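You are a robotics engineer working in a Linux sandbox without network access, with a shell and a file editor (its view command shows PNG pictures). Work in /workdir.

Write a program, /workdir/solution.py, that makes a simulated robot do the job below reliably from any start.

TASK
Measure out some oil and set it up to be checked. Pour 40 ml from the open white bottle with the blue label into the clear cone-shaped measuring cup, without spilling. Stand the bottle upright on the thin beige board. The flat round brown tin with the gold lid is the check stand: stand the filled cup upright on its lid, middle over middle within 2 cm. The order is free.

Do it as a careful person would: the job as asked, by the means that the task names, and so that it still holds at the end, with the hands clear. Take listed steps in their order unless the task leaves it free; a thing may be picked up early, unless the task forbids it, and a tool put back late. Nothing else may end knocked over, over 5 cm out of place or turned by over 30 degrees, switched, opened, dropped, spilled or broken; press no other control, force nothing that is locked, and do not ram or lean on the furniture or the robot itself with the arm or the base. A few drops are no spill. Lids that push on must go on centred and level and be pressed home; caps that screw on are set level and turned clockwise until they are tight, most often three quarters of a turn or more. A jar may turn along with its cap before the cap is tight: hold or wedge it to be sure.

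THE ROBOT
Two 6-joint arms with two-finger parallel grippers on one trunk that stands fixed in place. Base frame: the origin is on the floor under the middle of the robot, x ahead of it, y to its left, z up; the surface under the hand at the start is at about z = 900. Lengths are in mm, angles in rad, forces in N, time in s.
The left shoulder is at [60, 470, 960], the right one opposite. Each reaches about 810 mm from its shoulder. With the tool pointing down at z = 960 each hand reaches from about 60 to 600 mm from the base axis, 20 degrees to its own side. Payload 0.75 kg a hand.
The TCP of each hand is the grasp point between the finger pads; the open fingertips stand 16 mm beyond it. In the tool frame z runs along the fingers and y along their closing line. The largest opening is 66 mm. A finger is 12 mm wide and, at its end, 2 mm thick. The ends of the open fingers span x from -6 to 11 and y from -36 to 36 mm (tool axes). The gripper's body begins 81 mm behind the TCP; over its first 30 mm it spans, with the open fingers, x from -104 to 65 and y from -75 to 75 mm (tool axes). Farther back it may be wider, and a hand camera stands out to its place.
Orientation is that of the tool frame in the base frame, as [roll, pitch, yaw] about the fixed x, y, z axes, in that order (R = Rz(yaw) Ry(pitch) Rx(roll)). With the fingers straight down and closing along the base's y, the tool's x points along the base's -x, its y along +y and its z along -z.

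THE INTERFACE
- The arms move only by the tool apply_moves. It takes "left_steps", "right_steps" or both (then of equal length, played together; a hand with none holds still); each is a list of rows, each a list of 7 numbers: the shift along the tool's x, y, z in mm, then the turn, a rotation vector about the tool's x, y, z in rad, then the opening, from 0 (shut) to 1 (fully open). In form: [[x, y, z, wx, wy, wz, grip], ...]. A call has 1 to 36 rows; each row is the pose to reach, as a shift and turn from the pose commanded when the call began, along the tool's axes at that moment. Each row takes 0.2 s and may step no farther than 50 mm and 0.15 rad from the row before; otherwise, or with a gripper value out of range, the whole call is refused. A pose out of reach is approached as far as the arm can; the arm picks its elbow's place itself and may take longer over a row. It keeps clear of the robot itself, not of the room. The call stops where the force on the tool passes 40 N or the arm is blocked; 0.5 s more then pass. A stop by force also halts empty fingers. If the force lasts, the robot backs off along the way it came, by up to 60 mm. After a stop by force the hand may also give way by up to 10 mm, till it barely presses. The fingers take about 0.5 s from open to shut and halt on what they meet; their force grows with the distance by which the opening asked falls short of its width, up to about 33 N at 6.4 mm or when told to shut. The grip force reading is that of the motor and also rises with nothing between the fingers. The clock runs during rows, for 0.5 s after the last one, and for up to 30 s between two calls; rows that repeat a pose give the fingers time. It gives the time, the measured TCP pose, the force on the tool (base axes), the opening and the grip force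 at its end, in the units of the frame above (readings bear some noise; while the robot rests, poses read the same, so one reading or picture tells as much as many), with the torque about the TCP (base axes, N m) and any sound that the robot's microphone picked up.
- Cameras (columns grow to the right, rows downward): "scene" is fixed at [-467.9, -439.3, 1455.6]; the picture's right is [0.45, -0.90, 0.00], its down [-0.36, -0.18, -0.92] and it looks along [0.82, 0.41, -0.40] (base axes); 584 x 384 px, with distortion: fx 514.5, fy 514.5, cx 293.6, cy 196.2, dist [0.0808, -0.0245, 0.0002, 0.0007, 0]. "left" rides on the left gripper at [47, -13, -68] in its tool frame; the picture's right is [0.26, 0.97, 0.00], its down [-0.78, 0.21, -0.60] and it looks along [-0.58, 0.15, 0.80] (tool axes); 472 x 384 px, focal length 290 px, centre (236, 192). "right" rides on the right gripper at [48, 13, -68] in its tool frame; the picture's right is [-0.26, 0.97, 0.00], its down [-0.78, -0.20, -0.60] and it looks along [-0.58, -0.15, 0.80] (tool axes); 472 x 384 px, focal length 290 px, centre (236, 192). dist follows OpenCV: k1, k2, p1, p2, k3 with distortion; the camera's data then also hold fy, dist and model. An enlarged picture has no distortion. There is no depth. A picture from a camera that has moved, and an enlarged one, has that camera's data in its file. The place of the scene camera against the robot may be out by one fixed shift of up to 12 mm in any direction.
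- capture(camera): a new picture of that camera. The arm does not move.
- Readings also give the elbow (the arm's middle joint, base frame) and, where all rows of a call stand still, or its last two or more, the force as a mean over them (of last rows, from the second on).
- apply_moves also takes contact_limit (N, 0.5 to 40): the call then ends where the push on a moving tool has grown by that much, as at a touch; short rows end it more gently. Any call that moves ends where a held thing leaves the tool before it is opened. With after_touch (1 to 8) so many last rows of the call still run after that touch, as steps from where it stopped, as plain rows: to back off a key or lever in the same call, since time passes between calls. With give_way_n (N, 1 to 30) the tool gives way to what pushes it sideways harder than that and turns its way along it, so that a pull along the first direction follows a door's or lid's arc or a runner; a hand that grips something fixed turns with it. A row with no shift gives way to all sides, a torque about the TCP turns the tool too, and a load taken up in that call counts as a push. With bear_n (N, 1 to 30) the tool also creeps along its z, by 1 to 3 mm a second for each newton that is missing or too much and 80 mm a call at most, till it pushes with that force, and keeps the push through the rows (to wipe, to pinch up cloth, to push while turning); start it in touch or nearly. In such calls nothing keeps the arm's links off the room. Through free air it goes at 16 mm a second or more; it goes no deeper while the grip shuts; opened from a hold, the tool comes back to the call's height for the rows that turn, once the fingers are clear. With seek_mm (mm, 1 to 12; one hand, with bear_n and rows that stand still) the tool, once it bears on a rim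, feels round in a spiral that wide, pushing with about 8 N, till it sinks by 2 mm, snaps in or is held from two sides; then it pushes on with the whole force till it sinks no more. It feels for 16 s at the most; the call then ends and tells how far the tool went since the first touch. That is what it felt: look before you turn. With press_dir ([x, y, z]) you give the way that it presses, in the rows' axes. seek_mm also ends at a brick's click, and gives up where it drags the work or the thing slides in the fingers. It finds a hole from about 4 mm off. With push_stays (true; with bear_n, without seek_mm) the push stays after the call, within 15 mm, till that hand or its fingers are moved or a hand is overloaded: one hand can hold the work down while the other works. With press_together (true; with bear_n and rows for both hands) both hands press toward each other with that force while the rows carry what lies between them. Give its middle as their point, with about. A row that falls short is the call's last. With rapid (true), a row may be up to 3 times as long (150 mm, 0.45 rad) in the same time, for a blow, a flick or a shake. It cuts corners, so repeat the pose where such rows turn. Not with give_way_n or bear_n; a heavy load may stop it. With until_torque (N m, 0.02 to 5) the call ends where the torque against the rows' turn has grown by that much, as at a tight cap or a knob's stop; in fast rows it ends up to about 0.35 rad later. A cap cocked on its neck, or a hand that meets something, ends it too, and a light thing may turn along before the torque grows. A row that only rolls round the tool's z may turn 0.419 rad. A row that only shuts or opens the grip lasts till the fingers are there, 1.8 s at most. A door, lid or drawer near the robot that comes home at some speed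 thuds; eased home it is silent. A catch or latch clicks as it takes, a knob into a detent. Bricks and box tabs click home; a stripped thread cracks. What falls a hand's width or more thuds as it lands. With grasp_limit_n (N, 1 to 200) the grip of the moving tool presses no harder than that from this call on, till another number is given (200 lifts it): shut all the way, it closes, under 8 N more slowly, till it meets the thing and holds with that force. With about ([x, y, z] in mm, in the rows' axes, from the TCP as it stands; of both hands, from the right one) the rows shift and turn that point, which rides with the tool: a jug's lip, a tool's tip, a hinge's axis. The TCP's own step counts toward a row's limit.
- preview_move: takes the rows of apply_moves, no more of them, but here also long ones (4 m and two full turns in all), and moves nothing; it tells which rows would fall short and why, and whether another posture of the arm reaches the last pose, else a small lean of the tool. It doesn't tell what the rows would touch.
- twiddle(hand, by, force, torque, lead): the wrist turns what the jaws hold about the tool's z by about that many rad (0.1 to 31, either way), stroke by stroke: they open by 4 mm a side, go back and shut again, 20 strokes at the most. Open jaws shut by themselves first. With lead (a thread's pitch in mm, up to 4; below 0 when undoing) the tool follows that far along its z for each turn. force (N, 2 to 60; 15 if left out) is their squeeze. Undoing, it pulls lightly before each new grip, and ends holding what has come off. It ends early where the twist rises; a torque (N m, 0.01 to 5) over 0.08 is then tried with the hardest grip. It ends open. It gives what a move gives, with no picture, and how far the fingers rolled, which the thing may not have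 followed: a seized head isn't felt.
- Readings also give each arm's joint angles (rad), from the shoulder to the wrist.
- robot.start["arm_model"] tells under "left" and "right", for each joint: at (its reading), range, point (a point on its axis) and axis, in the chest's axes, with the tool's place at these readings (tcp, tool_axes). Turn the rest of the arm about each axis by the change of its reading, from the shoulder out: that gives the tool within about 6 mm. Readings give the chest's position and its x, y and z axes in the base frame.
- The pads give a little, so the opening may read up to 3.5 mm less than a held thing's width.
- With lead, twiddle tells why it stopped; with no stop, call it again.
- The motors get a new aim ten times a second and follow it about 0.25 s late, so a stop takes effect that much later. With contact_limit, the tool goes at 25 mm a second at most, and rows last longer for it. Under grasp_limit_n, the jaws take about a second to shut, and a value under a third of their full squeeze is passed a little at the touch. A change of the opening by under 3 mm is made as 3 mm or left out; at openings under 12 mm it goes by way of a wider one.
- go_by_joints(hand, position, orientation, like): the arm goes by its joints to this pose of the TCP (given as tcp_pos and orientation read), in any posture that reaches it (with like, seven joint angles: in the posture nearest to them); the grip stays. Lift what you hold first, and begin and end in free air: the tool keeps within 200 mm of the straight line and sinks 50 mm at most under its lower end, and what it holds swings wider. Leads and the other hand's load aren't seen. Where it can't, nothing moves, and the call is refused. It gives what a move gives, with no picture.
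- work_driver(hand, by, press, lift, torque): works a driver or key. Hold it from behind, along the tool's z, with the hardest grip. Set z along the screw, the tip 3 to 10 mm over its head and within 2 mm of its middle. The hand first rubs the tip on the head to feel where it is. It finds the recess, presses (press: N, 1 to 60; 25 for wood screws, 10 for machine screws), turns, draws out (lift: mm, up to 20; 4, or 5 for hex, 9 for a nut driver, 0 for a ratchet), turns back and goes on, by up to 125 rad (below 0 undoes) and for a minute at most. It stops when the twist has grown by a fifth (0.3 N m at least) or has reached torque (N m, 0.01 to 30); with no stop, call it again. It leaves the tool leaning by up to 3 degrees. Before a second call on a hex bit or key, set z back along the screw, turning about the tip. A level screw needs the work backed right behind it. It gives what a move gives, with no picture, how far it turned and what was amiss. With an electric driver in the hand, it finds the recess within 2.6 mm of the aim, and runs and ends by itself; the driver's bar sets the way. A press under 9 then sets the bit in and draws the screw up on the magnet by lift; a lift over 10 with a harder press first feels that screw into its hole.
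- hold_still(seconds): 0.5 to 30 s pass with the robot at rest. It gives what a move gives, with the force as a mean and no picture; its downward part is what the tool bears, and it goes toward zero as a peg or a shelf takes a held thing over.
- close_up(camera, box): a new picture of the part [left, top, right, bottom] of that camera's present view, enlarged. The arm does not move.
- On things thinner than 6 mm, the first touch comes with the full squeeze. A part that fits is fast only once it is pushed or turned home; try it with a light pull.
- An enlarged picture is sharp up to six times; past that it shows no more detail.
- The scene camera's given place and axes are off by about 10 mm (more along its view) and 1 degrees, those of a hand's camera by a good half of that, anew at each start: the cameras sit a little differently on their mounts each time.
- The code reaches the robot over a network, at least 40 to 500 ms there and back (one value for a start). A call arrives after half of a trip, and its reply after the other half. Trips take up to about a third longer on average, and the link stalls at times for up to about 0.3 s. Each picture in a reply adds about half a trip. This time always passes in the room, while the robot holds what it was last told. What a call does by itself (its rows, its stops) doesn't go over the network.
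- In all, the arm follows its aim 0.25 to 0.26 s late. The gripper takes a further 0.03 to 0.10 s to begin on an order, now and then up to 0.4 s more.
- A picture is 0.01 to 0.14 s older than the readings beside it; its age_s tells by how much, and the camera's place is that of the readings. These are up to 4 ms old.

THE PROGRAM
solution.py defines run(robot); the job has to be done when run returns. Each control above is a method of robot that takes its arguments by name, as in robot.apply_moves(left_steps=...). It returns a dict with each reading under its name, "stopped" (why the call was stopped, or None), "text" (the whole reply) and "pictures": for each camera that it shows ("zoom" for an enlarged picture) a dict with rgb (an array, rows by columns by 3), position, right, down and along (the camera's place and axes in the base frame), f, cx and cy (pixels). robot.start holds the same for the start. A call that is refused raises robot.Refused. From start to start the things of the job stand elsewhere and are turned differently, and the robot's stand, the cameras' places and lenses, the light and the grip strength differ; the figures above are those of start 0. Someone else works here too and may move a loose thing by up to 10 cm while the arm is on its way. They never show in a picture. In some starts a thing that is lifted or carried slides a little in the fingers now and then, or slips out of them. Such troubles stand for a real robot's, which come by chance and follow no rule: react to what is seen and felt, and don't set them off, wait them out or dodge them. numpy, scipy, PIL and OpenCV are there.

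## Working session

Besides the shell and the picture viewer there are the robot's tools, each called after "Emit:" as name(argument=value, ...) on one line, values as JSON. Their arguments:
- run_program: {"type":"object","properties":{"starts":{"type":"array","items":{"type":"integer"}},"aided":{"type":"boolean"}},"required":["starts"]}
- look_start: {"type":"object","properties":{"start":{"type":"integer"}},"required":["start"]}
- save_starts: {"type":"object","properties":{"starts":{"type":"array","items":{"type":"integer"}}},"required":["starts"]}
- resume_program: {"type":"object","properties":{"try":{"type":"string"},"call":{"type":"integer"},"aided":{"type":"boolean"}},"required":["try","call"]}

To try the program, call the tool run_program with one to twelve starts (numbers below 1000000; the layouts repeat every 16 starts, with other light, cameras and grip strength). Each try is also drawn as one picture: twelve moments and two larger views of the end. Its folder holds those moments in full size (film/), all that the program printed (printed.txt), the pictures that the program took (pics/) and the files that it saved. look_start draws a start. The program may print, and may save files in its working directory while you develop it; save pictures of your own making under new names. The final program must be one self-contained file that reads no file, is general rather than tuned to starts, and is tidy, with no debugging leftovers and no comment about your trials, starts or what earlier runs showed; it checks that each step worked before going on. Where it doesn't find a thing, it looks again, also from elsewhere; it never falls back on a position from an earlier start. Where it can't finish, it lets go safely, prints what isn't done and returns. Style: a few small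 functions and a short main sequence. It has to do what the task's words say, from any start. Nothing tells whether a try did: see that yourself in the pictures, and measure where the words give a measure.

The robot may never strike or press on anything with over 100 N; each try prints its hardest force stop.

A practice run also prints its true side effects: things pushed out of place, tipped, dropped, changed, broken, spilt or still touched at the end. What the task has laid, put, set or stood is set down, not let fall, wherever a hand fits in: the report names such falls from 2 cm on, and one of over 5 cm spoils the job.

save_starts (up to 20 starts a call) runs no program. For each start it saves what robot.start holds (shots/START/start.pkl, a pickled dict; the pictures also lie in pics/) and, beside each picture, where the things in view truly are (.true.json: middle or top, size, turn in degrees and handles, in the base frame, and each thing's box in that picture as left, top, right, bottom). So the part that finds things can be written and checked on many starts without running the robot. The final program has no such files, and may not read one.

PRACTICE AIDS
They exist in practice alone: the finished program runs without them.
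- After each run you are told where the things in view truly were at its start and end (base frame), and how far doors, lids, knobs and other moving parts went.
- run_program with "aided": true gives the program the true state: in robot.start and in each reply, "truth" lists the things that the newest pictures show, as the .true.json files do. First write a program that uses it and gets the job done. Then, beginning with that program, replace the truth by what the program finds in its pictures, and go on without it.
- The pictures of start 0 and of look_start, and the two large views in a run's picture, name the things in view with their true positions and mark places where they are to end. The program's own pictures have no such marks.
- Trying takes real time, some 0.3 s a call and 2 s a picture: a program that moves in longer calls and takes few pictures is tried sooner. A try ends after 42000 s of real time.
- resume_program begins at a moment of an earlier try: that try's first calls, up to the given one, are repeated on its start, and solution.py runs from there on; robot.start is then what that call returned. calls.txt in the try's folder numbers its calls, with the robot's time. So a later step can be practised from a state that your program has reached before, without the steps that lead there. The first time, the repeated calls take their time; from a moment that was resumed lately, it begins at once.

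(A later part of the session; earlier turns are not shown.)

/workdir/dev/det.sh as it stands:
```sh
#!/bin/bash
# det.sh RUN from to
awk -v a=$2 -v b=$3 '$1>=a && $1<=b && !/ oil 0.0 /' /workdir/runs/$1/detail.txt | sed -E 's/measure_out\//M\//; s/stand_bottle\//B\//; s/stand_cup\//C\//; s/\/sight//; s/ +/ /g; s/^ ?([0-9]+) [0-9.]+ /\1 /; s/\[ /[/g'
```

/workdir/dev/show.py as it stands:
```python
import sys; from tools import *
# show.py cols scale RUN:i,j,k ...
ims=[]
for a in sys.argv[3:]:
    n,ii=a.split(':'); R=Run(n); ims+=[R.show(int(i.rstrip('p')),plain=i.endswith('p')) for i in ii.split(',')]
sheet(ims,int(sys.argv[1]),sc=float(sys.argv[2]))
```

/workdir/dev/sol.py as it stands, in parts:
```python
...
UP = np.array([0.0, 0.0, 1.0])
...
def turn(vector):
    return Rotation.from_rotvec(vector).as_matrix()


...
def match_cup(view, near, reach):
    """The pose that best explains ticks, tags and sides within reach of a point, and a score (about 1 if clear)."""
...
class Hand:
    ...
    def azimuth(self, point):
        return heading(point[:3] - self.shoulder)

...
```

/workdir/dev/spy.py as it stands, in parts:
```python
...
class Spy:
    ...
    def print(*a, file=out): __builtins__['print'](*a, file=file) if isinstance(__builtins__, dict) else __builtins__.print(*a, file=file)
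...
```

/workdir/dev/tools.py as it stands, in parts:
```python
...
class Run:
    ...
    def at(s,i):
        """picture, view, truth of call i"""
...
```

Emit:
run_program(starts=[100,101,102,103,104,105,106,107,108,109,110,111])

```text
start 100: the program ran to its end; ended at 247 s after 269 calls; force stops 0; side effects: none; picture: runs/036_start100/film.png
truly, at the start (base frame, mm): oil bottle middle [431.0, -175.0, 979.0], turned -69.0 degrees; measuring cup middle [439.0, -41.0, 938.0], turned 84.0 degrees; batch board middle [358.0, -307.0, 903.0], turned 88.0 degrees; wax tin middle [407.0, 131.0, 914.0], turned 90.0 degrees; lid middle [300.0, -130.0, 908.0], turned -90.0 degrees; second cup bit middle [395.0, 809.0, 1102.0], turned to 0.0 degrees (shut 0.0, open 360.0); second boring head middle [394.0, 809.0, 1290.0], slid to -0.0 (shut 0.0, open 192.0); hinge arm middle [547.0, -329.0, 940.0], turned to -0.0 degrees (shut 0.0, open 100.0); cup hinge middle [565.0, -328.0, 910.0], turned -88.0 degrees; hinge arm middle [547.0, -411.0, 940.0], turned to -0.0 degrees (shut 0.0, open 100.0); door panel middle [644.0, 328.0, 963.0], turned -90.0 degrees; hinge arm middle [625.0, -329.0, 940.0], turned to -0.0 degrees (shut 0.0, open 100.0); cup hinge middle [565.0, -412.0, 910.0], turned -93.0 degrees; door panel middle [644.0, 331.0, 945.0], turned -91.0 degrees; door panel middle [645.0, 337.0, 927.0], turned -89.0 degrees
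truly, at the end (base frame, mm): oil bottle middle [357.0, -302.0, 985.0], turned -80.0 degrees; measuring cup middle [410.0, 133.0, 966.0], turned 91.0 degrees; batch board middle [358.0, -307.0, 903.0], turned 88.0 degrees; wax tin middle [407.0, 131.0, 914.0], turned 90.0 degrees; lid middle [300.0, -130.0, 908.0], turned -90.0 degrees; door panel middle [644.0, 328.0, 963.0], turned -90.0 degrees; door panel middle [644.0, 331.0, 945.0], turned -91.0 degrees; door panel middle [645.0, 337.0, 927.0], turned -89.0 degrees; door panel middle [645.0, 340.0, 909.0], turned -90.0 degrees; hinge arm middle [547.0, -329.0, 940.0], turned to -0.0 degrees (shut 0.0, open 100.0); bored door panel middle [640.0, -65.0, 909.0], turned -89.0 degrees; cup hinge middle [565.0, -328.0, 910.0], turned -88.0 degrees; first head switch middle [799.0, 175.0, 1085.0], turned to 90.0 degrees (shut 0.0, open 90.0)
truly, parts that move: second cup bit turns from 0 (shut) to 360 (open) degrees: 0 at the start, 0 to 0 on the way, 0 at the end; second boring head slides from 0 (shut) to 192 (open) mm: -0 at the start, -0 to -0 on the way, -0 at the end; hinge arm turns from 0 (shut) to 100 (open) degrees: -0 at the start, -0 to -0 on the way, -0 at the end; hinge arm turns from 0 (shut) to 100 (open) degrees: -0 at the start, -0 to -0 on the way, -0 at the end; hinge arm turns from 0 (shut) to 100 (open) degrees: -0 at the start, -0 to -0 on the way, -0 at the end; hinge arm turns from 0 (shut) to 100 (open) degrees: -0 at the start, -0 to -0 on the way, -0 at the end; hinge arm turns from 0 (shut) to 100 (open) degrees: -0 at the start, -0 to -0 on the way, -0 at the end; hinge arm turns from 0 (shut) to 100 (open) degrees: -0 at the start, -0 to -0 on the way, -0 at the end
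The cup holds 40 ml.
The bottle stands on the board, 3 mm from its middle.
The cup stands on the tin, 4 mm from its middle.

start 101: the program ran to its end; ended at 381 s after 286 calls; force stops 0; side effects: none; picture: runs/036_start101/film.png
truly, at the start (base frame, mm): oil bottle middle [432.0, -154.0, 979.0], turned -121.0 degrees; measuring cup middle [516.0, -38.0, 938.0], turned 117.0 degrees; batch board middle [425.0, -341.0, 903.0], turned 26.0 degrees; wax tin middle [363.0, 110.0, 914.0], turned 84.0 degrees; lid middle [350.0, -130.0, 908.0], turned -90.0 degrees; second cup bit middle [445.0, 809.0, 1102.0], turned to 0.0 degrees (shut 0.0, open 360.0); second boring head middle [444.0, 809.0, 1290.0], slid to -0.0 (shut 0.0, open 192.0); hinge arm middle [597.0, -329.0, 940.0], turned to -0.0 degrees (shut 0.0, open 100.0); cup hinge middle [615.0, -328.0, 910.0], turned -88.0 degrees; hinge arm middle [597.0, -411.0, 940.0], turned to -0.0 degrees (shut 0.0, open 100.0)
truly, at the end (base frame, mm): oil bottle middle [429.0, -338.0, 985.0], turned -139.0 degrees; measuring cup middle [364.0, 111.0, 966.0], turned 115.0 degrees; batch board middle [425.0, -341.0, 903.0], turned 26.0 degrees; wax tin middle [363.0, 110.0, 914.0], turned 84.0 degrees; lid middle [350.0, -130.0, 908.0], turned -90.0 degrees; door panel middle [694.0, 328.0, 963.0], turned -90.0 degrees
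truly, parts that move: second cup bit turns from 0 (shut) to 360 (open) degrees: 0 at the start, 0 to 0 on the way, 0 at the end; second boring head slides from 0 (shut) to 192 (open) mm: -0 at the start, -0 to -0 on the way, -0 at the end; hinge arm turns from 0 (shut) to 100 (open) degrees: -0 at the start, -0 to -0 on the way, -0 at the end; hinge arm turns from 0 (shut) to 100 (open) degrees: -0 at the start, -0 to -0 on the way, -0 at the end; hinge arm turns from 0 (shut) to 100 (open) degrees: -0 at the start, -0 to -0 on the way, -0 at the end; hinge arm turns from 0 (shut) to 100 (open) degrees: -0 at the start, -0 to -0 on the way, -0 at the end; hinge arm turns from 0 (shut) to 100 (open) degrees: -0 at the start, -0 to -0 on the way, -0 at the end; emergency stop button slides from 0 (shut) to 12 (open) mm: 0 at the start, 0 to 0 on the way, 0 at the end
The cup holds 39 ml.
The bottle stands on the board, 6 mm from its middle.
The cup stands on the tin, 1 mm from its middle.

start 102: the program ran to its end; ended at 405 s after 333 calls; force stops 0; side effects: none; picture: runs/036_start102/film.png
truly, at the start (base frame, mm): oil bottle middle [425.0, -138.0, 979.0], turned 103.0 degrees; measuring cup middle [292.0, -17.0, 938.0], turned 63.0 degrees; batch board middle [361.0, -437.0, 903.0], turned 166.0 degrees; wax tin middle [373.0, 211.0, 914.0], turned -143.0 degrees; lid middle [300.0, -130.0, 908.0], turned -90.0 degrees; hinge arm middle [547.0, -329.0, 940.0], turned to -0.0 degrees (shut 0.0, open 100.0); hinge arm middle [547.0, -411.0, 940.0], turned to -0.0 degrees (shut 0.0, open 100.0); cup hinge middle [565.0, -328.0, 910.0], turned -88.0 degrees; door panel middle [644.0, 328.0, 963.0], turned -90.0 degrees; door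 panel middle [644.0, 331.0, 945.0], turned -91.0 degrees; hinge arm middle [625.0, -329.0, 940.0], turned to -0.0 degrees (shut 0.0, open 100.0); cup hinge middle [565.0, -412.0, 910.0], turned -93.0 degrees; door panel middle [645.0, 337.0, 927.0], turned -89.0 degrees
truly, at the end (base frame, mm): oil bottle middle [364.0, -436.0, 985.0], turned 71.0 degrees; measuring cup middle [370.0, 204.0, 966.0], turned 87.0 degrees; batch board middle [361.0, -437.0, 903.0], turned 166.0 degrees; wax tin middle [373.0, 211.0, 914.0], turned -143.0 degrees; lid middle [300.0, -130.0, 908.0], turned -90.0 degrees; door panel middle [644.0, 328.0, 963.0], turned -90.0 degrees; door panel middle [644.0, 331.0, 945.0], turned -91.0 degrees; door panel middle [645.0, 337.0, 927.0], turned -89.0 degrees; bored door panel middle [640.0, -65.0, 909.0], turned -89.0 degrees; door panel middle [645.0, 340.0, 909.0], turned -90.0 degrees
truly, parts that move: hinge arm turns from 0 (shut) to 100 (open) degrees: -0 at the start, -0 to -0 on the way, -0 at the end; hinge arm turns from 0 (shut) to 100 (open) degrees: -0 at the start, -0 to -0 on the way, -0 at the end; hinge arm turns from 0 (shut) to 100 (open) degrees: -0 at the start, -0 to -0 on the way, -0 at the end; hinge arm turns from 0 (shut) to 100 (open) degrees: -0 at the start, -0 to -0 on the way, -0 at the end; hinge arm turns from 0 (shut) to 100 (open) degrees: -0 at the start, -0 to -0 on the way, -0 at the end; air valve lever turns from 0 (shut) to 90 (open) degrees: 90 at the start, 90 to 90 on the way, 90 at the end; gauge needle turns from 0 (shut) to 270 (open) degrees: 162 at the start, 162 to 162 on the way, 162 at the end; emergency stop button slides from 0 (shut) to 12 (open) mm: 0 at the start, 0 to 0 on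 the way, 0 at the end
Trouble: the bottle has slipped.
The cup holds 39 ml.
The bottle stands on the board, 4 mm from its middle.
The cup stands on the tin, 7 mm from its middle.

start 103: the program ran to its end; ended at 289 s after 267 calls; force stops 0; side effects: none; picture: runs/036_start103/film.png
truly, at the start (base frame, mm): oil bottle middle [400.0, -190.0, 979.0], turned -90.0 degrees; measuring cup middle [425.0, -99.0, 938.0], turned 46.0 degrees; batch board middle [367.0, -330.0, 903.0], turned 59.0 degrees; wax tin middle [369.0, 212.0, 914.0], turned 40.0 degrees; lid middle [300.0, -130.0, 908.0], turned -90.0 degrees; second cup bit middle [396.0, 809.0, 1102.0], turned to 0.0 degrees (shut 0.0, open 360.0); second boring head middle [394.0, 809.0, 1290.0], slid to -0.0 (shut 0.0, open 192.0); hinge arm middle [547.0, -329.0, 940.0], turned to -0.0 degrees (shut 0.0, open 100.0); second depth wheel middle [350.0, 809.0, 1398.0], turned to 180.0 degrees (shut 0.0, open 180.0); hinge arm middle [547.0, -411.0, 940.0], turned to -0.0 degrees (shut 0.0, open 100.0); cup hinge middle [565.0, -328.0, 910.0], turned -88.0 degrees; door panel middle [644.0, 328.0, 963.0], turned -90.0 degrees; hinge arm middle [625.0, -329.0, 940.0], turned to -0.0 degrees (shut 0.0, open 100.0); door panel middle [644.0, 331.0, 945.0], turned -91.0 degrees; cup hinge middle [565.0, -412.0, 910.0], turned -93.0 degrees; door panel middle [645.0, 337.0, 927.0], turned -89.0 degrees
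truly, at the end (base frame, mm): oil bottle middle [366.0, -329.0, 985.0], turned -103.0 degrees; measuring cup middle [365.0, 209.0, 966.0], turned 62.0 degrees; batch board middle [367.0, -330.0, 903.0], turned 59.0 degrees; wax tin middle [369.0, 212.0, 914.0], turned 40.0 degrees; lid middle [300.0, -130.0, 908.0], turned -90.0 degrees; door panel middle [644.0, 328.0, 963.0], turned -90.0 degrees; door panel middle [644.0, 331.0, 945.0], turned -91.0 degrees; door panel middle [645.0, 337.0, 927.0], turned -89.0 degrees; door panel middle [645.0, 340.0, 909.0], turned -90.0 degrees; bored door panel middle [640.0, -65.0, 909.0], turned -89.0 degrees
truly, parts that move: second cup bit turns from 0 (shut) to 360 (open) degrees: 0 at the start, 0 to 0 on the way, 0 at the end; second boring head slides from 0 (shut) to 192 (open) mm: -0 at the start, -0 to -0 on the way, -0 at the end; hinge arm turns from 0 (shut) to 100 (open) degrees: -0 at the start, -0 to -0 on the way, -0 at the end; second depth wheel turns from 0 (shut) to 180 (open) degrees: 180 at the start, 180 to 180 on the way, 180 at the end; hinge arm turns from 0 (shut) to 100 (open) degrees: -0 at the start, -0 to -0 on the way, -0 at the end; hinge arm turns from 0 (shut) to 100 (open) degrees: -0 at the start, -0 to -0 on the way, -0 at the end; hinge arm turns from 0 (shut) to 100 (open) degrees: -0 at the start, -0 to -0 on the way, -0 at the end; hinge arm turns from 0 (shut) to 100 (open) degrees: -0 at the start, -0 to -0 on the way, -0 at the end
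The cup holds 39 ml.
The bottle stands on the board, 2 mm from its middle.
The cup stands on the tin, 5 mm from its middle.

start 104: the program ran to its end; ended at 309 s after 279 calls; force stops 0; side effects: none; picture: runs/036_start104/film.png
truly, at the start (base frame, mm): oil bottle middle [396.0, -99.0, 979.0], turned -154.0 degrees; measuring cup middle [426.0, -8.0, 938.0], turned 94.0 degrees; batch board middle [399.0, -359.0, 903.0], turned 150.0 degrees; wax tin middle [325.0, 125.0, 914.0], turned -45.0 degrees; lid middle [300.0, -130.0, 908.0], turned -90.0 degrees; second cup bit middle [395.0, 809.0, 1102.0], turned to 0.0 degrees (shut 0.0, open 360.0); second boring head middle [394.0, 809.0, 1290.0], slid to -0.0 (shut 0.0, open 192.0); hinge arm middle [547.0, -329.0, 940.0], turned to -0.0 degrees (shut 0.0, open 100.0); door panel middle [644.0, 328.0, 963.0], turned -90.0 degrees; door panel middle [644.0, 331.0, 945.0], turned -91.0 degrees; door panel middle [645.0, 337.0, 927.0], turned -89.0 degrees
truly, at the end (base frame, mm): oil bottle middle [392.0, -361.0, 985.0], turned 174.0 degrees; measuring cup middle [327.0, 129.0, 966.0], turned 95.0 degrees; batch board middle [399.0, -359.0, 903.0], turned 150.0 degrees; wax tin middle [325.0, 125.0, 914.0], turned -46.0 degrees; lid middle [300.0, -130.0, 908.0], turned -90.0 degrees; door panel middle [644.0, 328.0, 963.0], turned -90.0 degrees; door panel middle [644.0, 331.0, 945.0], turned -91.0 degrees; hinge arm middle [547.0, -329.0, 940.0], turned to -0.0 degrees (shut 0.0, open 100.0)
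truly, parts that move: second cup bit turns from 0 (shut) to 360 (open) degrees: 0 at the start, 0 to 0 on the way, 0 at the end; second boring head slides from 0 (shut) to 192 (open) mm: -0 at the start, -0 to -0 on the way, -0 at the end; hinge arm turns from 0 (shut) to 100 (open) degrees: -0 at the start, -0 to -0 on the way, -0 at the end; drill bit turns from 0 (shut) to 360 (open) degrees: 0 at the start, 0 to 0 on the way, 0 at the end; drill head slides from 0 (shut) to 192 (open) mm: -0 at the start, -0 to -0 on the way, -0 at the end; hinge arm turns from 0 (shut) to 100 (open) degrees: -0 at the start, -0 to -0 on the way, -0 at the end; third depth wheel turns from 0 (shut) to 180 (open) degrees: 180 at the start, 180 to 180 on the way, 180 at the end; hinge arm turns from 0 (shut) to 100 (open) degrees: -0 at the start, -0 to -0 on the way, -0 at the end
The cup holds 39 ml.
The bottle stands on the board, 8 mm from its middle.
The cup stands on the tin, 5 mm from its middle.

start 105: the program ran to its end; ended at 337 s after 306 calls; force stops 0; side effects: none; picture: runs/036_start105/film.png
truly, at the start (base frame, mm): oil bottle middle [470.0, -131.0, 979.0], turned -100.0 degrees; measuring cup middle [404.0, 16.0, 938.0], turned 45.0 degrees; batch board middle [448.0, -392.0, 903.0], turned 124.0 degrees; wax tin middle [444.0, 168.0, 914.0], turned 31.0 degrees; lid middle [350.0, -130.0, 908.0], turned -90.0 degrees; hinge arm middle [597.0, -329.0, 940.0], turned to -0.0 degrees (shut 0.0, open 100.0); cup hinge middle [615.0, -328.0, 910.0], turned -88.0 degrees; hinge arm middle [597.0, -411.0, 940.0], turned to -0.0 degrees (shut 0.0, open 100.0)
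truly, at the end (base frame, mm): oil bottle middle [452.0, -390.0, 985.0], turned -130.0 degrees; measuring cup middle [442.0, 172.0, 966.0], turned 61.0 degrees; batch board middle [448.0, -392.0, 903.0], turned 124.0 degrees; wax tin middle [444.0, 168.0, 914.0], turned 31.0 degrees; lid middle [350.0, -130.0, 908.0], turned -90.0 degrees; door panel middle [694.0, 328.0, 963.0], turned -90.0 degrees; door panel middle [694.0, 331.0, 945.0], turned -91.0 degrees; door panel middle [695.0, 337.0, 927.0], turned -89.0 degrees; door panel middle [695.0, 340.0, 909.0], turned -90.0 degrees; bored door panel middle [690.0, -65.0, 909.0], turned -89.0 degrees; hinge arm middle [597.0, -329.0, 940.0], turned to -0.0 degrees (shut 0.0, open 100.0)
truly, parts that move: hinge arm turns from 0 (shut) to 100 (open) degrees: -0 at the start, -0 to -0 on the way, -0 at the end; hinge arm turns from 0 (shut) to 100 (open) degrees: -0 at the start, -0 to -0 on the way, -0 at the end; hinge arm turns from 0 (shut) to 100 (open) degrees: -0 at the start, -0 to -0 on the way, -0 at the end; hinge arm turns from 0 (shut) to 100 (open) degrees: -0 at the start, -0 to -0 on the way, -0 at the end; hinge arm turns from 0 (shut) to 100 (open) degrees: -0 at the start, -0 to -0 on the way, -0 at the end; hinge arm turns from 0 (shut) to 100 (open) degrees: -0 at the start, -0 to -0 on the way, -0 at the end; air valve lever turns from 0 (shut) to 90 (open) degrees: 90 at the start, 90 to 90 on the way, 90 at the end; emergency stop button slides from 0 (shut) to 12 (open) mm: 0 at the start, 0 to 0 on the way, 0 at the end
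The cup holds 40 ml.
The bottle stands on the board, 6 mm from its middle.
The cup stands on the tin, 5 mm from its middle.

start 106: the program ran to its end; ended at 311 s after 278 calls; force stops 0; side effects: none; picture: runs/036_start106/film.png
truly, at the start (base frame, mm): oil bottle middle [516.0, -141.0, 979.0], turned -49.0 degrees; measuring cup middle [451.0, -30.0, 938.0], turned 138.0 degrees; batch board middle [439.0, -374.0, 903.0], turned -167.0 degrees; wax tin middle [405.0, 119.0, 914.0], turned 173.0 degrees; lid middle [350.0, -130.0, 908.0], turned -90.0 degrees; second cup bit middle [445.0, 809.0, 1102.0], turned to 0.0 degrees (shut 0.0, open 360.0); second boring head middle [444.0, 809.0, 1290.0], slid to -0.0 (shut 0.0, open 192.0); second depth wheel middle [399.0, 809.0, 1398.0], turned to 180.0 degrees (shut 0.0, open 180.0); hinge arm middle [597.0, -329.0, 940.0], turned to -0.0 degrees (shut 0.0, open 100.0); hinge arm middle [597.0, -411.0, 940.0], turned to -0.0 degrees (shut 0.0, open 100.0)
truly, at the end (base frame, mm): oil bottle middle [431.0, -372.0, 985.0], turned -70.0 degrees; measuring cup middle [403.0, 117.0, 966.0], turned 141.0 degrees; batch board middle [439.0, -374.0, 903.0], turned -167.0 degrees; wax tin middle [405.0, 119.0, 914.0], turned 173.0 degrees; lid middle [350.0, -130.0, 908.0], turned -90.0 degrees; door panel middle [694.0, 328.0, 963.0], turned -90.0 degrees; door panel middle [694.0, 331.0, 945.0], turned -91.0 degrees; door panel middle [695.0, 337.0, 927.0], turned -89.0 degrees; hinge arm middle [597.0, -329.0, 940.0], turned to -0.0 degrees (shut 0.0, open 100.0); door panel middle [695.0, 340.0, 909.0], turned -90.0 degrees
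truly, parts that move: second cup bit turns from 0 (shut) to 360 (open) degrees: 0 at the start, 0 to 0 on the way, 0 at the end; second boring head slides from 0 (shut) to 192 (open) mm: -0 at the start, -0 to -0 on the way, -0 at the end; second depth wheel turns from 0 (shut) to 180 (open) degrees: 180 at the start, 180 to 180 on the way, 180 at the end; hinge arm turns from 0 (shut) to 100 (open) degrees: -0 at the start, -0 to -0 on the way, -0 at the end; hinge arm turns from 0 (shut) to 100 (open) degrees: -0 at the start, -0 to -0 on the way, -0 at the end; drill head slides from 0 (shut) to 192 (open) mm: -0 at the start, -0 to -0 on the way, -0 at the end; hinge arm turns from 0 (shut) to 100 (open) degrees: -0 at the start, -0 to -0 on the way, -0 at the end; hinge arm turns from 0 (shut) to 100 (open) degrees: -0 at the start, -0 to -0 on the way, -0 at the end
The cup holds 39 ml.
The bottle stands on the board, 7 mm from its middle.
The cup stands on the tin, 3 mm from its middle.

start 107: the program ran to its end; ended at 636 s after 483 calls; force stops 4, the hardest at 62 N; side effects: oil bottle was dropped, not set down; picture: runs/036_start107/film.png
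truly, at the start (base frame, mm): oil bottle middle [455.0, 6.0, 979.0], turned -14.0 degrees; measuring cup middle [520.0, 96.0, 938.0], turned 14.0 degrees; batch board middle [370.0, -225.0, 903.0], turned -5.0 degrees; wax tin middle [368.0, 137.0, 914.0], turned 31.0 degrees; lid middle [350.0, 20.0, 908.0], turned -90.0 degrees; hinge arm middle [597.0, -179.0, 940.0], turned to -0.0 degrees (shut 0.0, open 100.0); hinge arm middle [597.0, -261.0, 940.0], turned to -0.0 degrees (shut 0.0, open 100.0); cup hinge middle [615.0, -178.0, 910.0], turned -88.0 degrees
truly, at the end (base frame, mm): oil bottle middle [528.0, -16.0, 980.0], turned -53.0 degrees; measuring cup middle [538.0, 182.0, 938.0], turned 15.0 degrees; batch board middle [370.0, -225.0, 903.0], turned -5.0 degrees; wax tin middle [368.0, 137.0, 914.0], turned 31.0 degrees; drill bit middle [445.0, -650.0, 1119.0], turned to 0.0 degrees (shut 0.0, open 360.0); drill head middle [444.0, -650.0, 1306.0], slid to -0.0 (shut 0.0, open 192.0); third depth wheel middle [399.0, -650.0, 1398.0], turned to 180.0 degrees (shut 0.0, open 180.0); hinge arm middle [597.0, -261.0, 940.0], turned to -0.0 degrees (shut 0.0, open 100.0); door panel middle [694.0, 478.0, 963.0], turned -90.0 degrees; door panel middle [694.0, 481.0, 945.0], turned -91.0 degrees
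truly, parts that move: hinge arm turns from 0 (shut) to 100 (open) degrees: -0 at the start, -0 to -0 on the way, -0 at the end; hinge arm turns from 0 (shut) to 100 (open) degrees: -0 at the start, -0 to -0 on the way, -0 at the end; drill bit turns from 0 (shut) to 360 (open) degrees: 0 at the start, 0 to 0 on the way, 0 at the end; drill head slides from 0 (shut) to 192 (open) mm: -0 at the start, -0 to -0 on the way, -0 at the end; third depth wheel turns from 0 (shut) to 180 (open) degrees: 180 at the start, 180 to 180 on the way, 180 at the end; hinge arm turns from 0 (shut) to 100 (open) degrees: -0 at the start, -0 to -0 on the way, -0 at the end; hinge arm turns from 0 (shut) to 100 (open) degrees: -0 at the start, -0 to -0 on the way, -0 at the end; hinge arm turns from 0 (shut) to 100 (open) degrees: -0 at the start, -0 to -0 on the way, -0 at the end
Trouble: it found no way there; nothing moved.
Trouble: the bottle has slipped out of the fingers.
Trouble: it found no way there; nothing moved.
Trouble: the bottle has slipped out of the fingers.
Trouble: it found no way there; nothing moved.
Trouble: it found no way there; nothing moved.
Trouble: the bottle has slipped out of the fingers.
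Trouble: the bottle has slipped.
Not done: pour 40 ml of oil into the cup.
Not done: stand the bottle on the board.
Not done: stand the cup on the tin.

start 108: the program ran to its end; ended at 261 s after 277 calls; force stops 0; side effects: none; picture: runs/036_start108/film.png
truly, at the start (base frame, mm): oil bottle middle [408.0, -151.0, 979.0], turned 15.0 degrees; measuring cup middle [438.0, 68.0, 938.0], turned -122.0 degrees; batch board middle [409.0, -374.0, 903.0], turned -116.0 degrees; wax tin middle [316.0, 42.0, 914.0], turned 91.0 degrees; lid middle [300.0, -130.0, 908.0], turned -90.0 degrees; second cup bit middle [396.0, 809.0, 1102.0], turned to 0.0 degrees (shut 0.0, open 360.0); second boring head middle [394.0, 809.0, 1290.0], slid to -0.0 (shut 0.0, open 192.0); hinge arm middle [547.0, -329.0, 940.0], turned to -0.0 degrees (shut 0.0, open 100.0); door panel middle [644.0, 328.0, 963.0], turned -90.0 degrees; door panel middle [644.0, 331.0, 945.0], turned -91.0 degrees; door panel middle [645.0, 337.0, 927.0], turned -89.0 degrees
truly, at the end (base frame, mm): oil bottle middle [411.0, -371.0, 985.0], turned -11.0 degrees; measuring cup middle [321.0, 45.0, 966.0], turned -133.0 degrees; batch board middle [409.0, -374.0, 903.0], turned -116.0 degrees; wax tin middle [316.0, 42.0, 914.0], turned 91.0 degrees; lid middle [300.0, -130.0, 908.0], turned -90.0 degrees; hinge arm middle [547.0, -329.0, 940.0], turned to -0.0 degrees (shut 0.0, open 100.0)
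truly, parts that move: second cup bit turns from 0 (shut) to 360 (open) degrees: 0 at the start, 0 to 0 on the way, 0 at the end; second boring head slides from 0 (shut) to 192 (open) mm: -0 at the start, -0 to -0 on the way, -0 at the end; hinge arm turns from 0 (shut) to 100 (open) degrees: -0 at the start, -0 to -0 on the way, -0 at the end; hinge arm turns from 0 (shut) to 100 (open) degrees: -0 at the start, -0 to -0 on the way, -0 at the end; hinge arm turns from 0 (shut) to 100 (open) degrees: -0 at the start, -0 to -0 on the way, -0 at the end; hinge arm turns from 0 (shut) to 100 (open) degrees: -0 at the start, -0 to -0 on the way, -0 at the end; hinge arm turns from 0 (shut) to 100 (open) degrees: -0 at the start, -0 to -0 on the way, -0 at the end; hinge arm turns from 0 (shut) to 100 (open) degrees: -0 at the start, -0 to -0 on the way, -0 at the end
The cup holds 40 ml.
The bottle stands on the board, 3 mm from its middle.
The cup stands on the tin, 6 mm from its middle.

start 109: the program ran to its end; ended at 355 s after 258 calls; force stops 0; side effects: none; picture: runs/036_start109/film.png
truly, at the start (base frame, mm): oil bottle middle [301.0, -227.0, 979.0], turned -46.0 degrees; measuring cup middle [299.0, -51.0, 938.0], turned -35.0 degrees; batch board middle [374.0, -354.0, 903.0], turned 168.0 degrees; wax tin middle [355.0, 156.0, 914.0], turned 56.0 degrees; lid middle [300.0, -130.0, 908.0], turned -90.0 degrees; hinge arm middle [547.0, -329.0, 940.0], turned to -0.0 degrees (shut 0.0, open 100.0); hinge arm middle [547.0, -411.0, 940.0], turned to -0.0 degrees (shut 0.0, open 100.0); cup hinge middle [565.0, -328.0, 910.0], turned -88.0 degrees; cup hinge middle [565.0, -412.0, 910.0], turned -93.0 degrees; hinge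 arm middle [625.0, -329.0, 940.0], turned to -0.0 degrees (shut 0.0, open 100.0); door panel middle [644.0, 328.0, 963.0], turned -90.0 degrees; door panel middle [644.0, 331.0, 945.0], turned -91.0 degrees; hinge arm middle [625.0, -412.0, 940.0], turned to -0.0 degrees (shut 0.0, open 100.0); door panel middle [645.0, 337.0, 927.0], turned -89.0 degrees; door panel middle [645.0, 340.0, 909.0], turned -90.0 degrees; cup hinge middle [643.0, -328.0, 910.0], turned -86.0 degrees
truly, at the end (base frame, mm): oil bottle middle [373.0, -357.0, 985.0], turned -72.0 degrees; measuring cup middle [354.0, 159.0, 966.0], turned -17.0 degrees; batch board middle [374.0, -354.0, 903.0], turned 168.0 degrees; wax tin middle [355.0, 156.0, 914.0], turned 56.0 degrees; lid middle [300.0, -130.0, 908.0], turned -90.0 degrees; door panel middle [644.0, 328.0, 963.0], turned -90.0 degrees; door panel middle [644.0, 331.0, 945.0], turned -91.0 degrees; bored door panel middle [640.0, -65.0, 909.0], turned -89.0 degrees; door panel middle [645.0, 337.0, 927.0], turned -89.0 degrees; door panel middle [645.0, 340.0, 909.0], turned -90.0 degrees
truly, parts that move: hinge arm turns from 0 (shut) to 100 (open) degrees: -0 at the start, -0 to -0 on the way, -0 at the end; hinge arm turns from 0 (shut) to 100 (open) degrees: -0 at the start, -0 to -0 on the way, -0 at the end; hinge arm turns from 0 (shut) to 100 (open) degrees: -0 at the start, -0 to -0 on the way, -0 at the end; hinge arm turns from 0 (shut) to 100 (open) degrees: -0 at the start, -0 to -0 on the way, -0 at the end; hinge arm turns from 0 (shut) to 100 (open) degrees: -0 at the start, -0 to -0 on the way, -0 at the end; air valve lever turns from 0 (shut) to 90 (open) degrees: 90 at the start, 90 to 90 on the way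, 90 at the end; gauge needle turns from 0 (shut) to 270 (open) degrees: 162 at the start, 162 to 162 on the way, 162 at the end; hinge arm turns from 0 (shut) to 100 (open) degrees: -0 at the start, -0 to -0 on the way, -0 at the end
The cup holds 40 ml.
The bottle stands on the board, 6 mm from its middle.
The cup stands on the tin, 4 mm from its middle.

start 110: the program ran to its end; ended at 337 s after 291 calls; force stops 0; side effects: none; picture: runs/036_start110/film.png
truly, at the start (base frame, mm): oil bottle middle [467.0, -180.0, 979.0], turned 122.0 degrees; measuring cup middle [448.0, -17.0, 938.0], turned 164.0 degrees; batch board middle [438.0, -296.0, 903.0], turned -179.0 degrees; wax tin middle [336.0, 191.0, 914.0], turned -123.0 degrees; lid middle [300.0, -30.0, 908.0], turned -90.0 degrees; hinge arm middle [547.0, -229.0, 940.0], turned to -0.0 degrees (shut 0.0, open 100.0); door panel middle [644.0, 428.0, 963.0], turned -90.0 degrees; door panel middle [644.0, 431.0, 945.0], turned -91.0 degrees; hinge arm middle [547.0, -311.0, 940.0], turned to -0.0 degrees (shut 0.0, open 100.0); door panel middle [645.0, 437.0, 927.0], turned -89.0 degrees; cup hinge middle [565.0, -228.0, 910.0], turned -88.0 degrees; door panel middle [645.0, 440.0, 909.0], turned -90.0 degrees
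truly, at the end (base frame, mm): oil bottle middle [436.0, -296.0, 985.0], turned 111.0 degrees; measuring cup middle [334.0, 188.0, 966.0], turned 167.0 degrees; batch board middle [438.0, -296.0, 903.0], turned -179.0 degrees; wax tin middle [336.0, 191.0, 914.0], turned -123.0 degrees; lid middle [300.0, -30.0, 908.0], turned -90.0 degrees; hinge arm middle [547.0, -229.0, 940.0], turned to -0.0 degrees (shut 0.0, open 100.0); door panel middle [644.0, 428.0, 963.0], turned -90.0 degrees
truly, parts that move: hinge arm turns from 0 (shut) to 100 (open) degrees: -0 at the start, -0 to -0 on the way, -0 at the end; hinge arm turns from 0 (shut) to 100 (open) degrees: -0 at the start, -0 to -0 on the way, -0 at the end; hinge arm turns from 0 (shut) to 100 (open) degrees: -0 at the start, -0 to -0 on the way, -0 at the end; hinge arm turns from 0 (shut) to 100 (open) degrees: -0 at the start, -0 to -0 on the way, -0 at the end; hinge arm turns from 0 (shut) to 100 (open) degrees: -0 at the start, -0 to -0 on the way, -0 at the end; hinge arm turns from 0 (shut) to 100 (open) degrees: -0 at the start, -0 to -0 on the way, -0 at the end; emergency stop button slides from 0 (shut) to 12 (open) mm: 0 at the start, 0 to 0 on the way, 0 at the end; hinge arm turns from 0 (shut) to 100 (open) degrees: -0 at the start, -0 to -0 on the way, -0 at the end
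The cup holds 40 ml.
The bottle stands on the board, 3 mm from its middle.
The cup stands on the tin, 4 mm from its middle.

start 111: the program ran to its end; ended at 274 s after 303 calls; force stops 0; side effects: none; picture: runs/036_start111/film.png
truly, at the start (base frame, mm): oil bottle middle [437.0, -101.0, 979.0], turned 148.0 degrees; measuring cup middle [429.0, 28.0, 938.0], turned -165.0 degrees; batch board middle [331.0, -383.0, 903.0], turned -113.0 degrees; wax tin middle [440.0, 239.0, 914.0], turned -141.0 degrees; lid middle [300.0, -80.0, 908.0], turned -90.0 degrees; hinge arm middle [547.0, -279.0, 940.0], turned to -0.0 degrees (shut 0.0, open 100.0); door panel middle [644.0, 378.0, 963.0], turned -90.0 degrees; door panel middle [644.0, 381.0, 945.0], turned -91.0 degrees; door panel middle [645.0, 387.0, 927.0], turned -89.0 degrees; cup hinge middle [565.0, -278.0, 910.0], turned -88.0 degrees; door panel middle [645.0, 390.0, 909.0], turned -90.0 degrees; hinge arm middle [547.0, -361.0, 940.0], turned to -0.0 degrees (shut 0.0, open 100.0)
truly, at the end (base frame, mm): oil bottle middle [331.0, -385.0, 985.0], turned 107.0 degrees; measuring cup middle [432.0, 237.0, 966.0], turned -148.0 degrees; batch board middle [331.0, -383.0, 903.0], turned -113.0 degrees; wax tin middle [440.0, 239.0, 914.0], turned -141.0 degrees; lid middle [300.0, -80.0, 908.0], turned -90.0 degrees; door panel middle [644.0, 378.0, 963.0], turned -90.0 degrees; door panel middle [644.0, 381.0, 945.0], turned -91.0 degrees; door panel middle [645.0, 387.0, 927.0], turned -89.0 degrees; door panel middle [645.0, 390.0, 909.0], turned -90.0 degrees; bored door panel middle [640.0, -15.0, 909.0], turned -89.0 degrees; hinge arm middle [547.0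, -279.0, 940.0], turned to -0.0 degrees (shut 0.0, open 100.0); cup hinge middle [565.0, -278.0, 910.0], turned -88.0 degrees; counter reset button middle [804.0, 300.0, 1175.0], slid to -0.0 (shut 0.0, open 5.0); first head switch middle [799.0, 225.0, 1085.0], turned to 90.0 degrees (shut 0.0, open 90.0); motor stop button middle [804.0, 300.0, 1085.0], slid to -0.0 (shut 0.0, open 5.0)
truly, parts that move: hinge arm turns from 0 (shut) to 100 (open) degrees: -0 at the start, -0 to -0 on the way, -0 at the end; hinge arm turns from 0 (shut) to 100 (open) degrees: -0 at the start, -0 to -0 on the way, -0 at the end; hinge arm turns from 0 (shut) to 100 (open) degrees: -0 at the start, -0 to -0 on the way, -0 at the end; hinge arm turns from 0 (shut) to 100 (open) degrees: -0 at the start, -0 to -0 on the way, -0 at the end; second boring head slides from 0 (shut) to 192 (open) mm: -0 at the start, -0 to -0 on the way, -0 at the end; hinge arm turns from 0 (shut) to 100 (open) degrees: -0 at the start, -0 to -0 on the way, -0 at the end; air valve lever turns from 0 (shut) to 90 (open) degrees: 90 at the start, 90 to 90 on the way, 90 at the end; emergency stop button slides from 0 (shut) to 12 (open) mm: 0 at the start, 0 to 0 on the way, 0 at the end
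Trouble: the bottle has slipped out of the fingers.
The cup holds 39 ml.
The bottle stands on the board, 3 mm from its middle.
The cup stands on the tin, 8 mm from its middle.
```

```bash
cd /workdir; md5sum solution.py; cp solution.py dev/solution_036_final.py; ls runs/036_start107 | head; ls runs/036_start107/pics | wc -l; head -c 1200 runs/036_start107/calls.txt
```

```text
6f8bb0637c5449722a19554c0c81195b  solution.py
calls.txt
film
film.png
pics
printed.txt
solution.py
190
1 2.3 s go_by_joints
2 4.6 s go_by_joints
3 7.4 s apply_moves
4 7.7 s close_up
5 11.8 s apply_moves
6 12.1 s close_up
7 15.6 s apply_moves
8 15.9 s close_up
9 19.1 s apply_moves
10 19.5 s close_up
11 22.5 s apply_moves
12 22.9 s close_up
13 26.5 s apply_moves
14 26.8 s close_up
15 29.5 s apply_moves
16 29.9 s close_up
17 32.0 s apply_moves
18 32.4 s close_up
19 35.2 s apply_moves
20 35.5 s close_up
21 37.1 s apply_moves
22 37.4 s close_up
23 39.2 s apply_moves
24 40.2 s apply_moves
25 40.5 s close_up
26 42.1 s apply_moves
27 42.4 s close_up
28 44.0 s apply_moves
29 44.3 s close_up
30 46.4 s apply_moves
31 48.2 s apply_moves
32 49.8 s apply_moves
33 51.4 s apply_moves
34 51.8 s capture
35 53.1 s apply_moves
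36 53.4 s close_up
37 55.7 s apply_moves
38 56.0 s close_up
39 58.8 s apply_moves
40 59.1 s close_up
41 60.5 s close_up
42 61.4 s close_up
43 62.9 s apply_moves
44 64.7 s apply_moves
45 67.9 s apply_moves
46 69.3 s apply_moves
47 70.3 s apply_moves
48 72.7 s apply_moves
49 73.8 s apply_moves
50 74.8 s apply_moves
51 76.4 s go_by_joints
52 77.7 s apply_moves
53 81.3 s apply_moves
54 83.0 s apply_moves
55 84.0 s apply_moves
56 85.0 s apply_moves
57 86.0 s apply_moves
58 87.1 s appl
```

View /workdir/runs/036_start107/film.png

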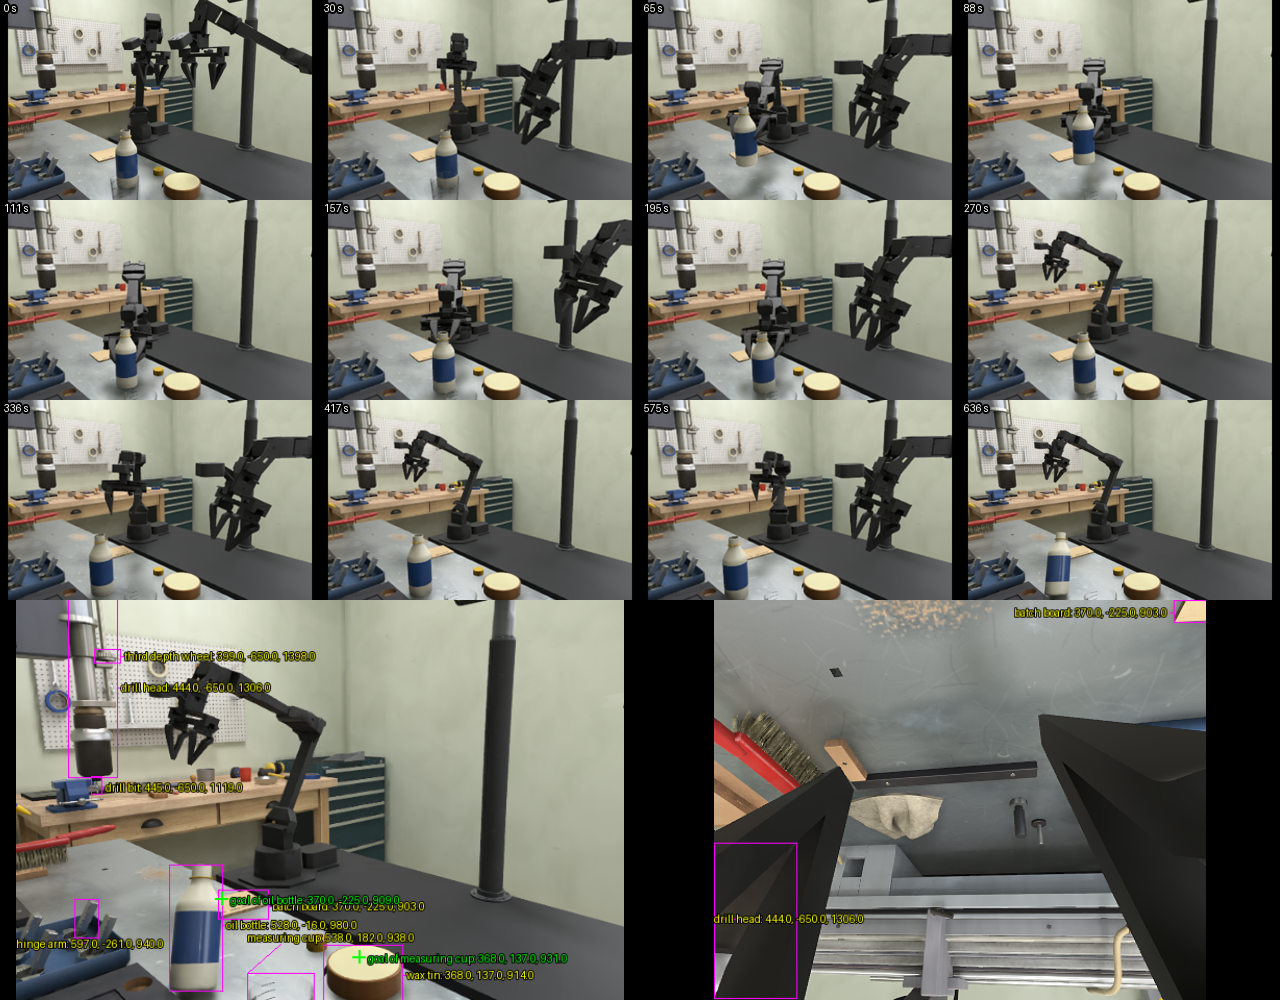

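```bash
cd /workdir/dev
sed -n 40,70p tools.py; cat > cupnear.py <<'E'
import sys,glob,os; from tools import *
import sol
from multiprocessing import Pool
np.set_printoptions(precision=0,suppress=True,linewidth=200)
def one(d):
    R=Run(os.path.basename(d)); out=[]; rng=np.random.default_rng(1)
    idx=[i for i,e in enumerate(R.log) if e['tag'] in('stand_cup/take/sight','stand_cup/take/check_hold') and e.get('fits')][:6]
    for i,reach in zip(idx,(66,43,29,19,12,12)):
        pic,v,T=R.at(i); ref=np.array(R.log[i]['fits'][0][1][0]); h=R.hand
        near=ref+rng.normal(size=3)*[3,3,2]
        p,s=sol.match_cup(v,near,reach); A=sol.turn(h.azimuth(ref)*UP)
        out.append(f"{s:.2f}{(p.foot-ref)@A}".replace('. ',' ').replace('.]',']').replace('  ',' ').replace('  ',' '))
    return os.path.basename(d)[4:]+' '+' | '.join(out)
with Pool(6) as P:
    for l in P.map(one,sorted(glob.glob('/workdir/runs/03[45]_*'))): print(l)
E
time python cupnear.py
```

```text
        if e['call'] in ('capture','close_up') and e['kw']['camera']!='scene':
            side=e['kw']['camera']; pic=list(e['r']['pictures'].values())[0]
            yield e['tag'],side,pic,H[side],T
def foot(T,n):
    t=T[NAMES.get(n,n)]; return np.array([*t['centre'][:2],t['foot_top_z'][0]])
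SH={'bottle':BOTTLE,'tin':TIN,'board':BOARD,'cup':OIL,'neck':NECK}
class Run:
    def __init__(s,name):
        s.dir=(glob.glob(f'/workdir/runs/{name}') or glob.glob(f'/workdir/runs/{name}*'))[0]; s.log=pickle.load(open(s.dir+'/log.pkl','rb')); s.H=hands(s.log[0]['r'])
    def at(s,i):
        """picture, view, truth of call i"""
        T={}
        for e in s.log[:i+1]:
            T.update({t['name']:t for t in e['r'].get('truth',[])})
            if e['call']=='apply_moves':
                for h in s.H:
                    if h+'_steps' in e['kw']: s.H[h].grip=e['kw'][h+'_steps'][-1][6]
                    s.H[h].read(e['r'])
        e=s.log[i]; pic=list(e['r']['pictures'].values())[0]; s.hand=s.H[e['kw']['camera']]
        s.hand.skew=e.get('skew',np.eye(3))
        return pic,s.hand.view_of(pic),T
    def show(s,i,sc=1,plain=False):
        pic,v,T=s.at(i); im=canvas(pic,None,sc); e=s.log[i]
        for name,pose,share in ([] if plain else e.get('fits',[])):
            pose=Pose(*pose)
            if name=='cup' and ('observe' in e['tag'] or 'pour' in e['tag']):
                draw(im,v,[pose.foot+arc(cup_radius(z),z,0,2*np.pi,40)@pose.axes.T for z in (0,75)],sc=sc)
            elif name in SH: draw(im,v,drawn(v,SH[name].outline,pose),sc=sc)
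            text(im,f'{name} {share:.2f}',30)
        if 'oil' in e and e['oil'][0] and not plain:
            draw(im,v,drawn(v,oil_outline,Pose(*e['oil'][1]),np.interp(e['oil'][0],25*np.arange(8),np.r_[OIL_FLOOR,TICKS])),sc=sc); text(im,'%.1f ml'%e['oil'][0],30)
start73 0.71[ 2 -1 -1] | 0.70[ 2 0 -1] | 0.79[ 1 0 -1] | 0.83[ 1 -1 -0] | 0.76[ 5 0 -2] | 0.58[-6 -8 1]
start74 0.45[ 4 -1 -3] | 0.41[-16 1 1] | 0.48[-13 2 1] | 0.47[-3 -1 2] | 0.48[8 1 1] | 0.40[ 8 9 -2]
start76 0.73[-2 -0 2] | 0.86[-1 -3 1] | 0.94[ 1 -3 -1] | 0.91[ 1 -0 1] | 0.75[ 2 -0 -3] | 0.72[ 1 -1 -0]
start78 0.46[-12 -1 -0] | 0.44[-10 -46 -3] | 0.45[-4 -2 3] | 0.44[20 -2 0] | 0.47[5 2 3] | 0.56[11 8 -2]
start79 0.60[-2 -2 1] | 0.54[ 2 1 -1] | 0.65[ 0 -0 0] | 0.71[ 1 -0 -1] | 0.61[ 2 1 -2] | 0.53[ 0 -1 2]
start91 0.46[ 5 -20 -0] | 0.55[ 3 -3 -3] | 0.47[-3 -1 1] | 0.55[ 1 -2 -1] | 0.57[10 0 -3] | 0.54[ 5 -1 -2]
start80 0.74[ 2 -1 -1] | 0.80[ 1 3 -1] | 0.81[ 1 2 -1] | 0.86[ 3 1 -1] | 0.76[ 2 1 -0] | 0.64[ 2 -2 0]
start82 0.60[3 0 1] | 0.52[1 0 1] | 0.67[ 0 -0 0] | 0.72[ 1 -0 -0] | 0.59[ 1 -1 -1] | 0.47[1 0 2]
start83 0.50[21 -5 0] | 0.51[23 -5 -1] | 0.63[27 -4 -1] | 0.60[25 -4 -1] | 0.51[ 7 -0 2] | 0.52[ 6 -1 2]
start84 0.47[-17 3 1] | 0.51[-19 5 1] | 0.50[22 -2 0] | 0.57[20 -3 1] | 0.52[11 0 -2] | 0.56[-1 -4 -0]
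start85 0.57[5 3 3] | 0.49[-27 41 0] | 0.50[ 4 2 -2] | 0.49[21 -0 -2] | 0.50[ 0 -1 0] | 0.47[ 3 3 -2]
start86 0.71[ 1 1 -0] | 0.68[ 1 -1 0] | 0.80[ 2 1 -2] | 0.78[ 4 0 -1] | 0.70[ 5 1 -2] | 0.58[ 3 -0 2]
start87 0.57[-1 1 1] | 0.53[ 9 -3 -3] | 0.68[ 2 1 -0] | 0.65[ 2 1 -1] | 0.78[ 5 -1 -2] | 0.57[ 0 -2 -2]
start88 0.45[26 -4 0] | 0.48[29 -3 -0] | 0.54[-2 -8 3] | 0.57[ 5 -3 0] | 0.63[15 -4 -2] | 0.55[-1 -5 0]
start93 0.50[7 1 0] | 0.49[-17 -8 2] | 0.53[ 4 -2 -1] | 0.50[5 1 2] | 0.43[10 3 -1] | 0.48[13 2 -2]
start97 0.58[ 4 -0 -2] | 0.70[ 4 -0 -1] | 0.83[ 3 1 -1] | 0.89[ 4 0 -3] | 0.85[ 3 -1 -2] | 0.69[ 4 -2 -2]
real	0m33.701s
user	0m55.685s
sys	0m10.371s
```

```bash
cd /workdir/dev; sed -e 's/p,s=sol.match_cup(v,near,reach);/p,s=sol.match_cup(v,near,12); q=sol.fit_rim(v,p); s=float(q is not p); p=q;/' -e 's/{s:.2f}/{s:.0f}/' cupnear.py > cupnear2.py; python cupnear2.py; python show.py 6 0.55 034_start78:$(./det.sh 034_start78 0 400 | grep "C/take cup\|C/take/check" | awk '{print $1"p"}' | paste -sd,) 035_start84:$(./det.sh 035_start84 0 400 | grep "C/take cup\|C/take/check" | awk '{print $1"p"}' | paste -sd,)
```

```text
start73 1[-9 -1 -1] | 1[-2 -1 -2] | 1[ 2 -0 -2] | 1[19 4 -4] | 1[-0 1 -8] | 1[-5 -6 2]
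start74 1[10 -3 -3] | 1[-22 -2 3] | 1[-26 -2 3] | 1[-1 -1 -6] | 1[ 7 3 -3] | 1[ 7 5 -3]
start76 1[-5 -2 1] | 1[-3 -3 0] | 1[-11 -5 -2] | 1[-4 0 -2] | 1[-7 1 -4] | 1[ 2 -3 2]
start78 1[-26 -3 3] | 1[-0 0 -0] | 1[4 0 1] | 1[-15 -0 -2] | 0[5 2 3] | 1[14 8 -2]
start79 1[-11 -3 -2] | 1[-11 -3 1] | 1[12 3 -2] | 1[-3 -2 -2] | 1[ 3 7 -5] | 1[5 4 4]
start91 1[ 4 -5 2] | 1[-21 -7 -2] | 1[-23 -7 -3] | 1[-15 -2 -4] | 1[-1 3 -4] | 1[ 6 1 -1]
start80 1[14 2 -2] | 1[-3 -1 -1] | 1[-8 8 -4] | 1[ 2 0 -2] | 1[-3 3 -1] | 1[-6 -1 0]
start82 1[-3 -0 -0] | 1[23 -0 6] | 1[ 9 -0 1] | 1[ 3 -0 -2] | 1[-2 0 -2] | 1[ 1 2 -1]
start83 1[-3 -3 0] | 1[-7 -5 0] | 1[29 -1 -3] | 1[ 1 -7 -5] | 1[ 1 2 -0] | 1[26 3 4]
start84 1[-4 6 7] | 1[14 4 -2] | 1[ 4 3 -10] | 1[ 4 -3 -4] | 1[-5 -3 -3] | 0[-1 -4 -0]
start85 1[ 6 4 -3] | 1[-2 -0 -3] | 1[-5 -2 -4] | 1[ 3 -3 -7] | 1[-1 -1 -1] | 1[-4 -1 -6]
start86 0[ 0 1 -0] | 1[ 7 -1 0] | 1[-3 3 1] | 1[ 3 1 -4] | 1[ 7 1 -6] | 1[-19 -2 0]
start87 1[-10 2 1] | 1[ -4 -12 -5] | 1[ 1 3 -6] | 1[-16 1 -5] | 1[-6 -4 -2] | 1[ 4 -1 -1]
start88 1[ 6 -1 -2] | 0[ -9 -12 5] | 0[-2 -9 4] | 1[31 2 -5] | 1[ 9 -3 -9] | 1[1 0 1]
start93 0[ 8 1 -0] | 1[-18 -7 4] | 1[-17 -9 2] | 1[-4 0 -6] | 1[14 2 -4] | 1[14 1 0]
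start97 0[ 2 1 -2] | 1[-2 1 -3] | 1[ 4 -1 -3] | 1[-1 -2 -8] | 1[-1 -4 -8] | 1[ 6 2 -2]
```

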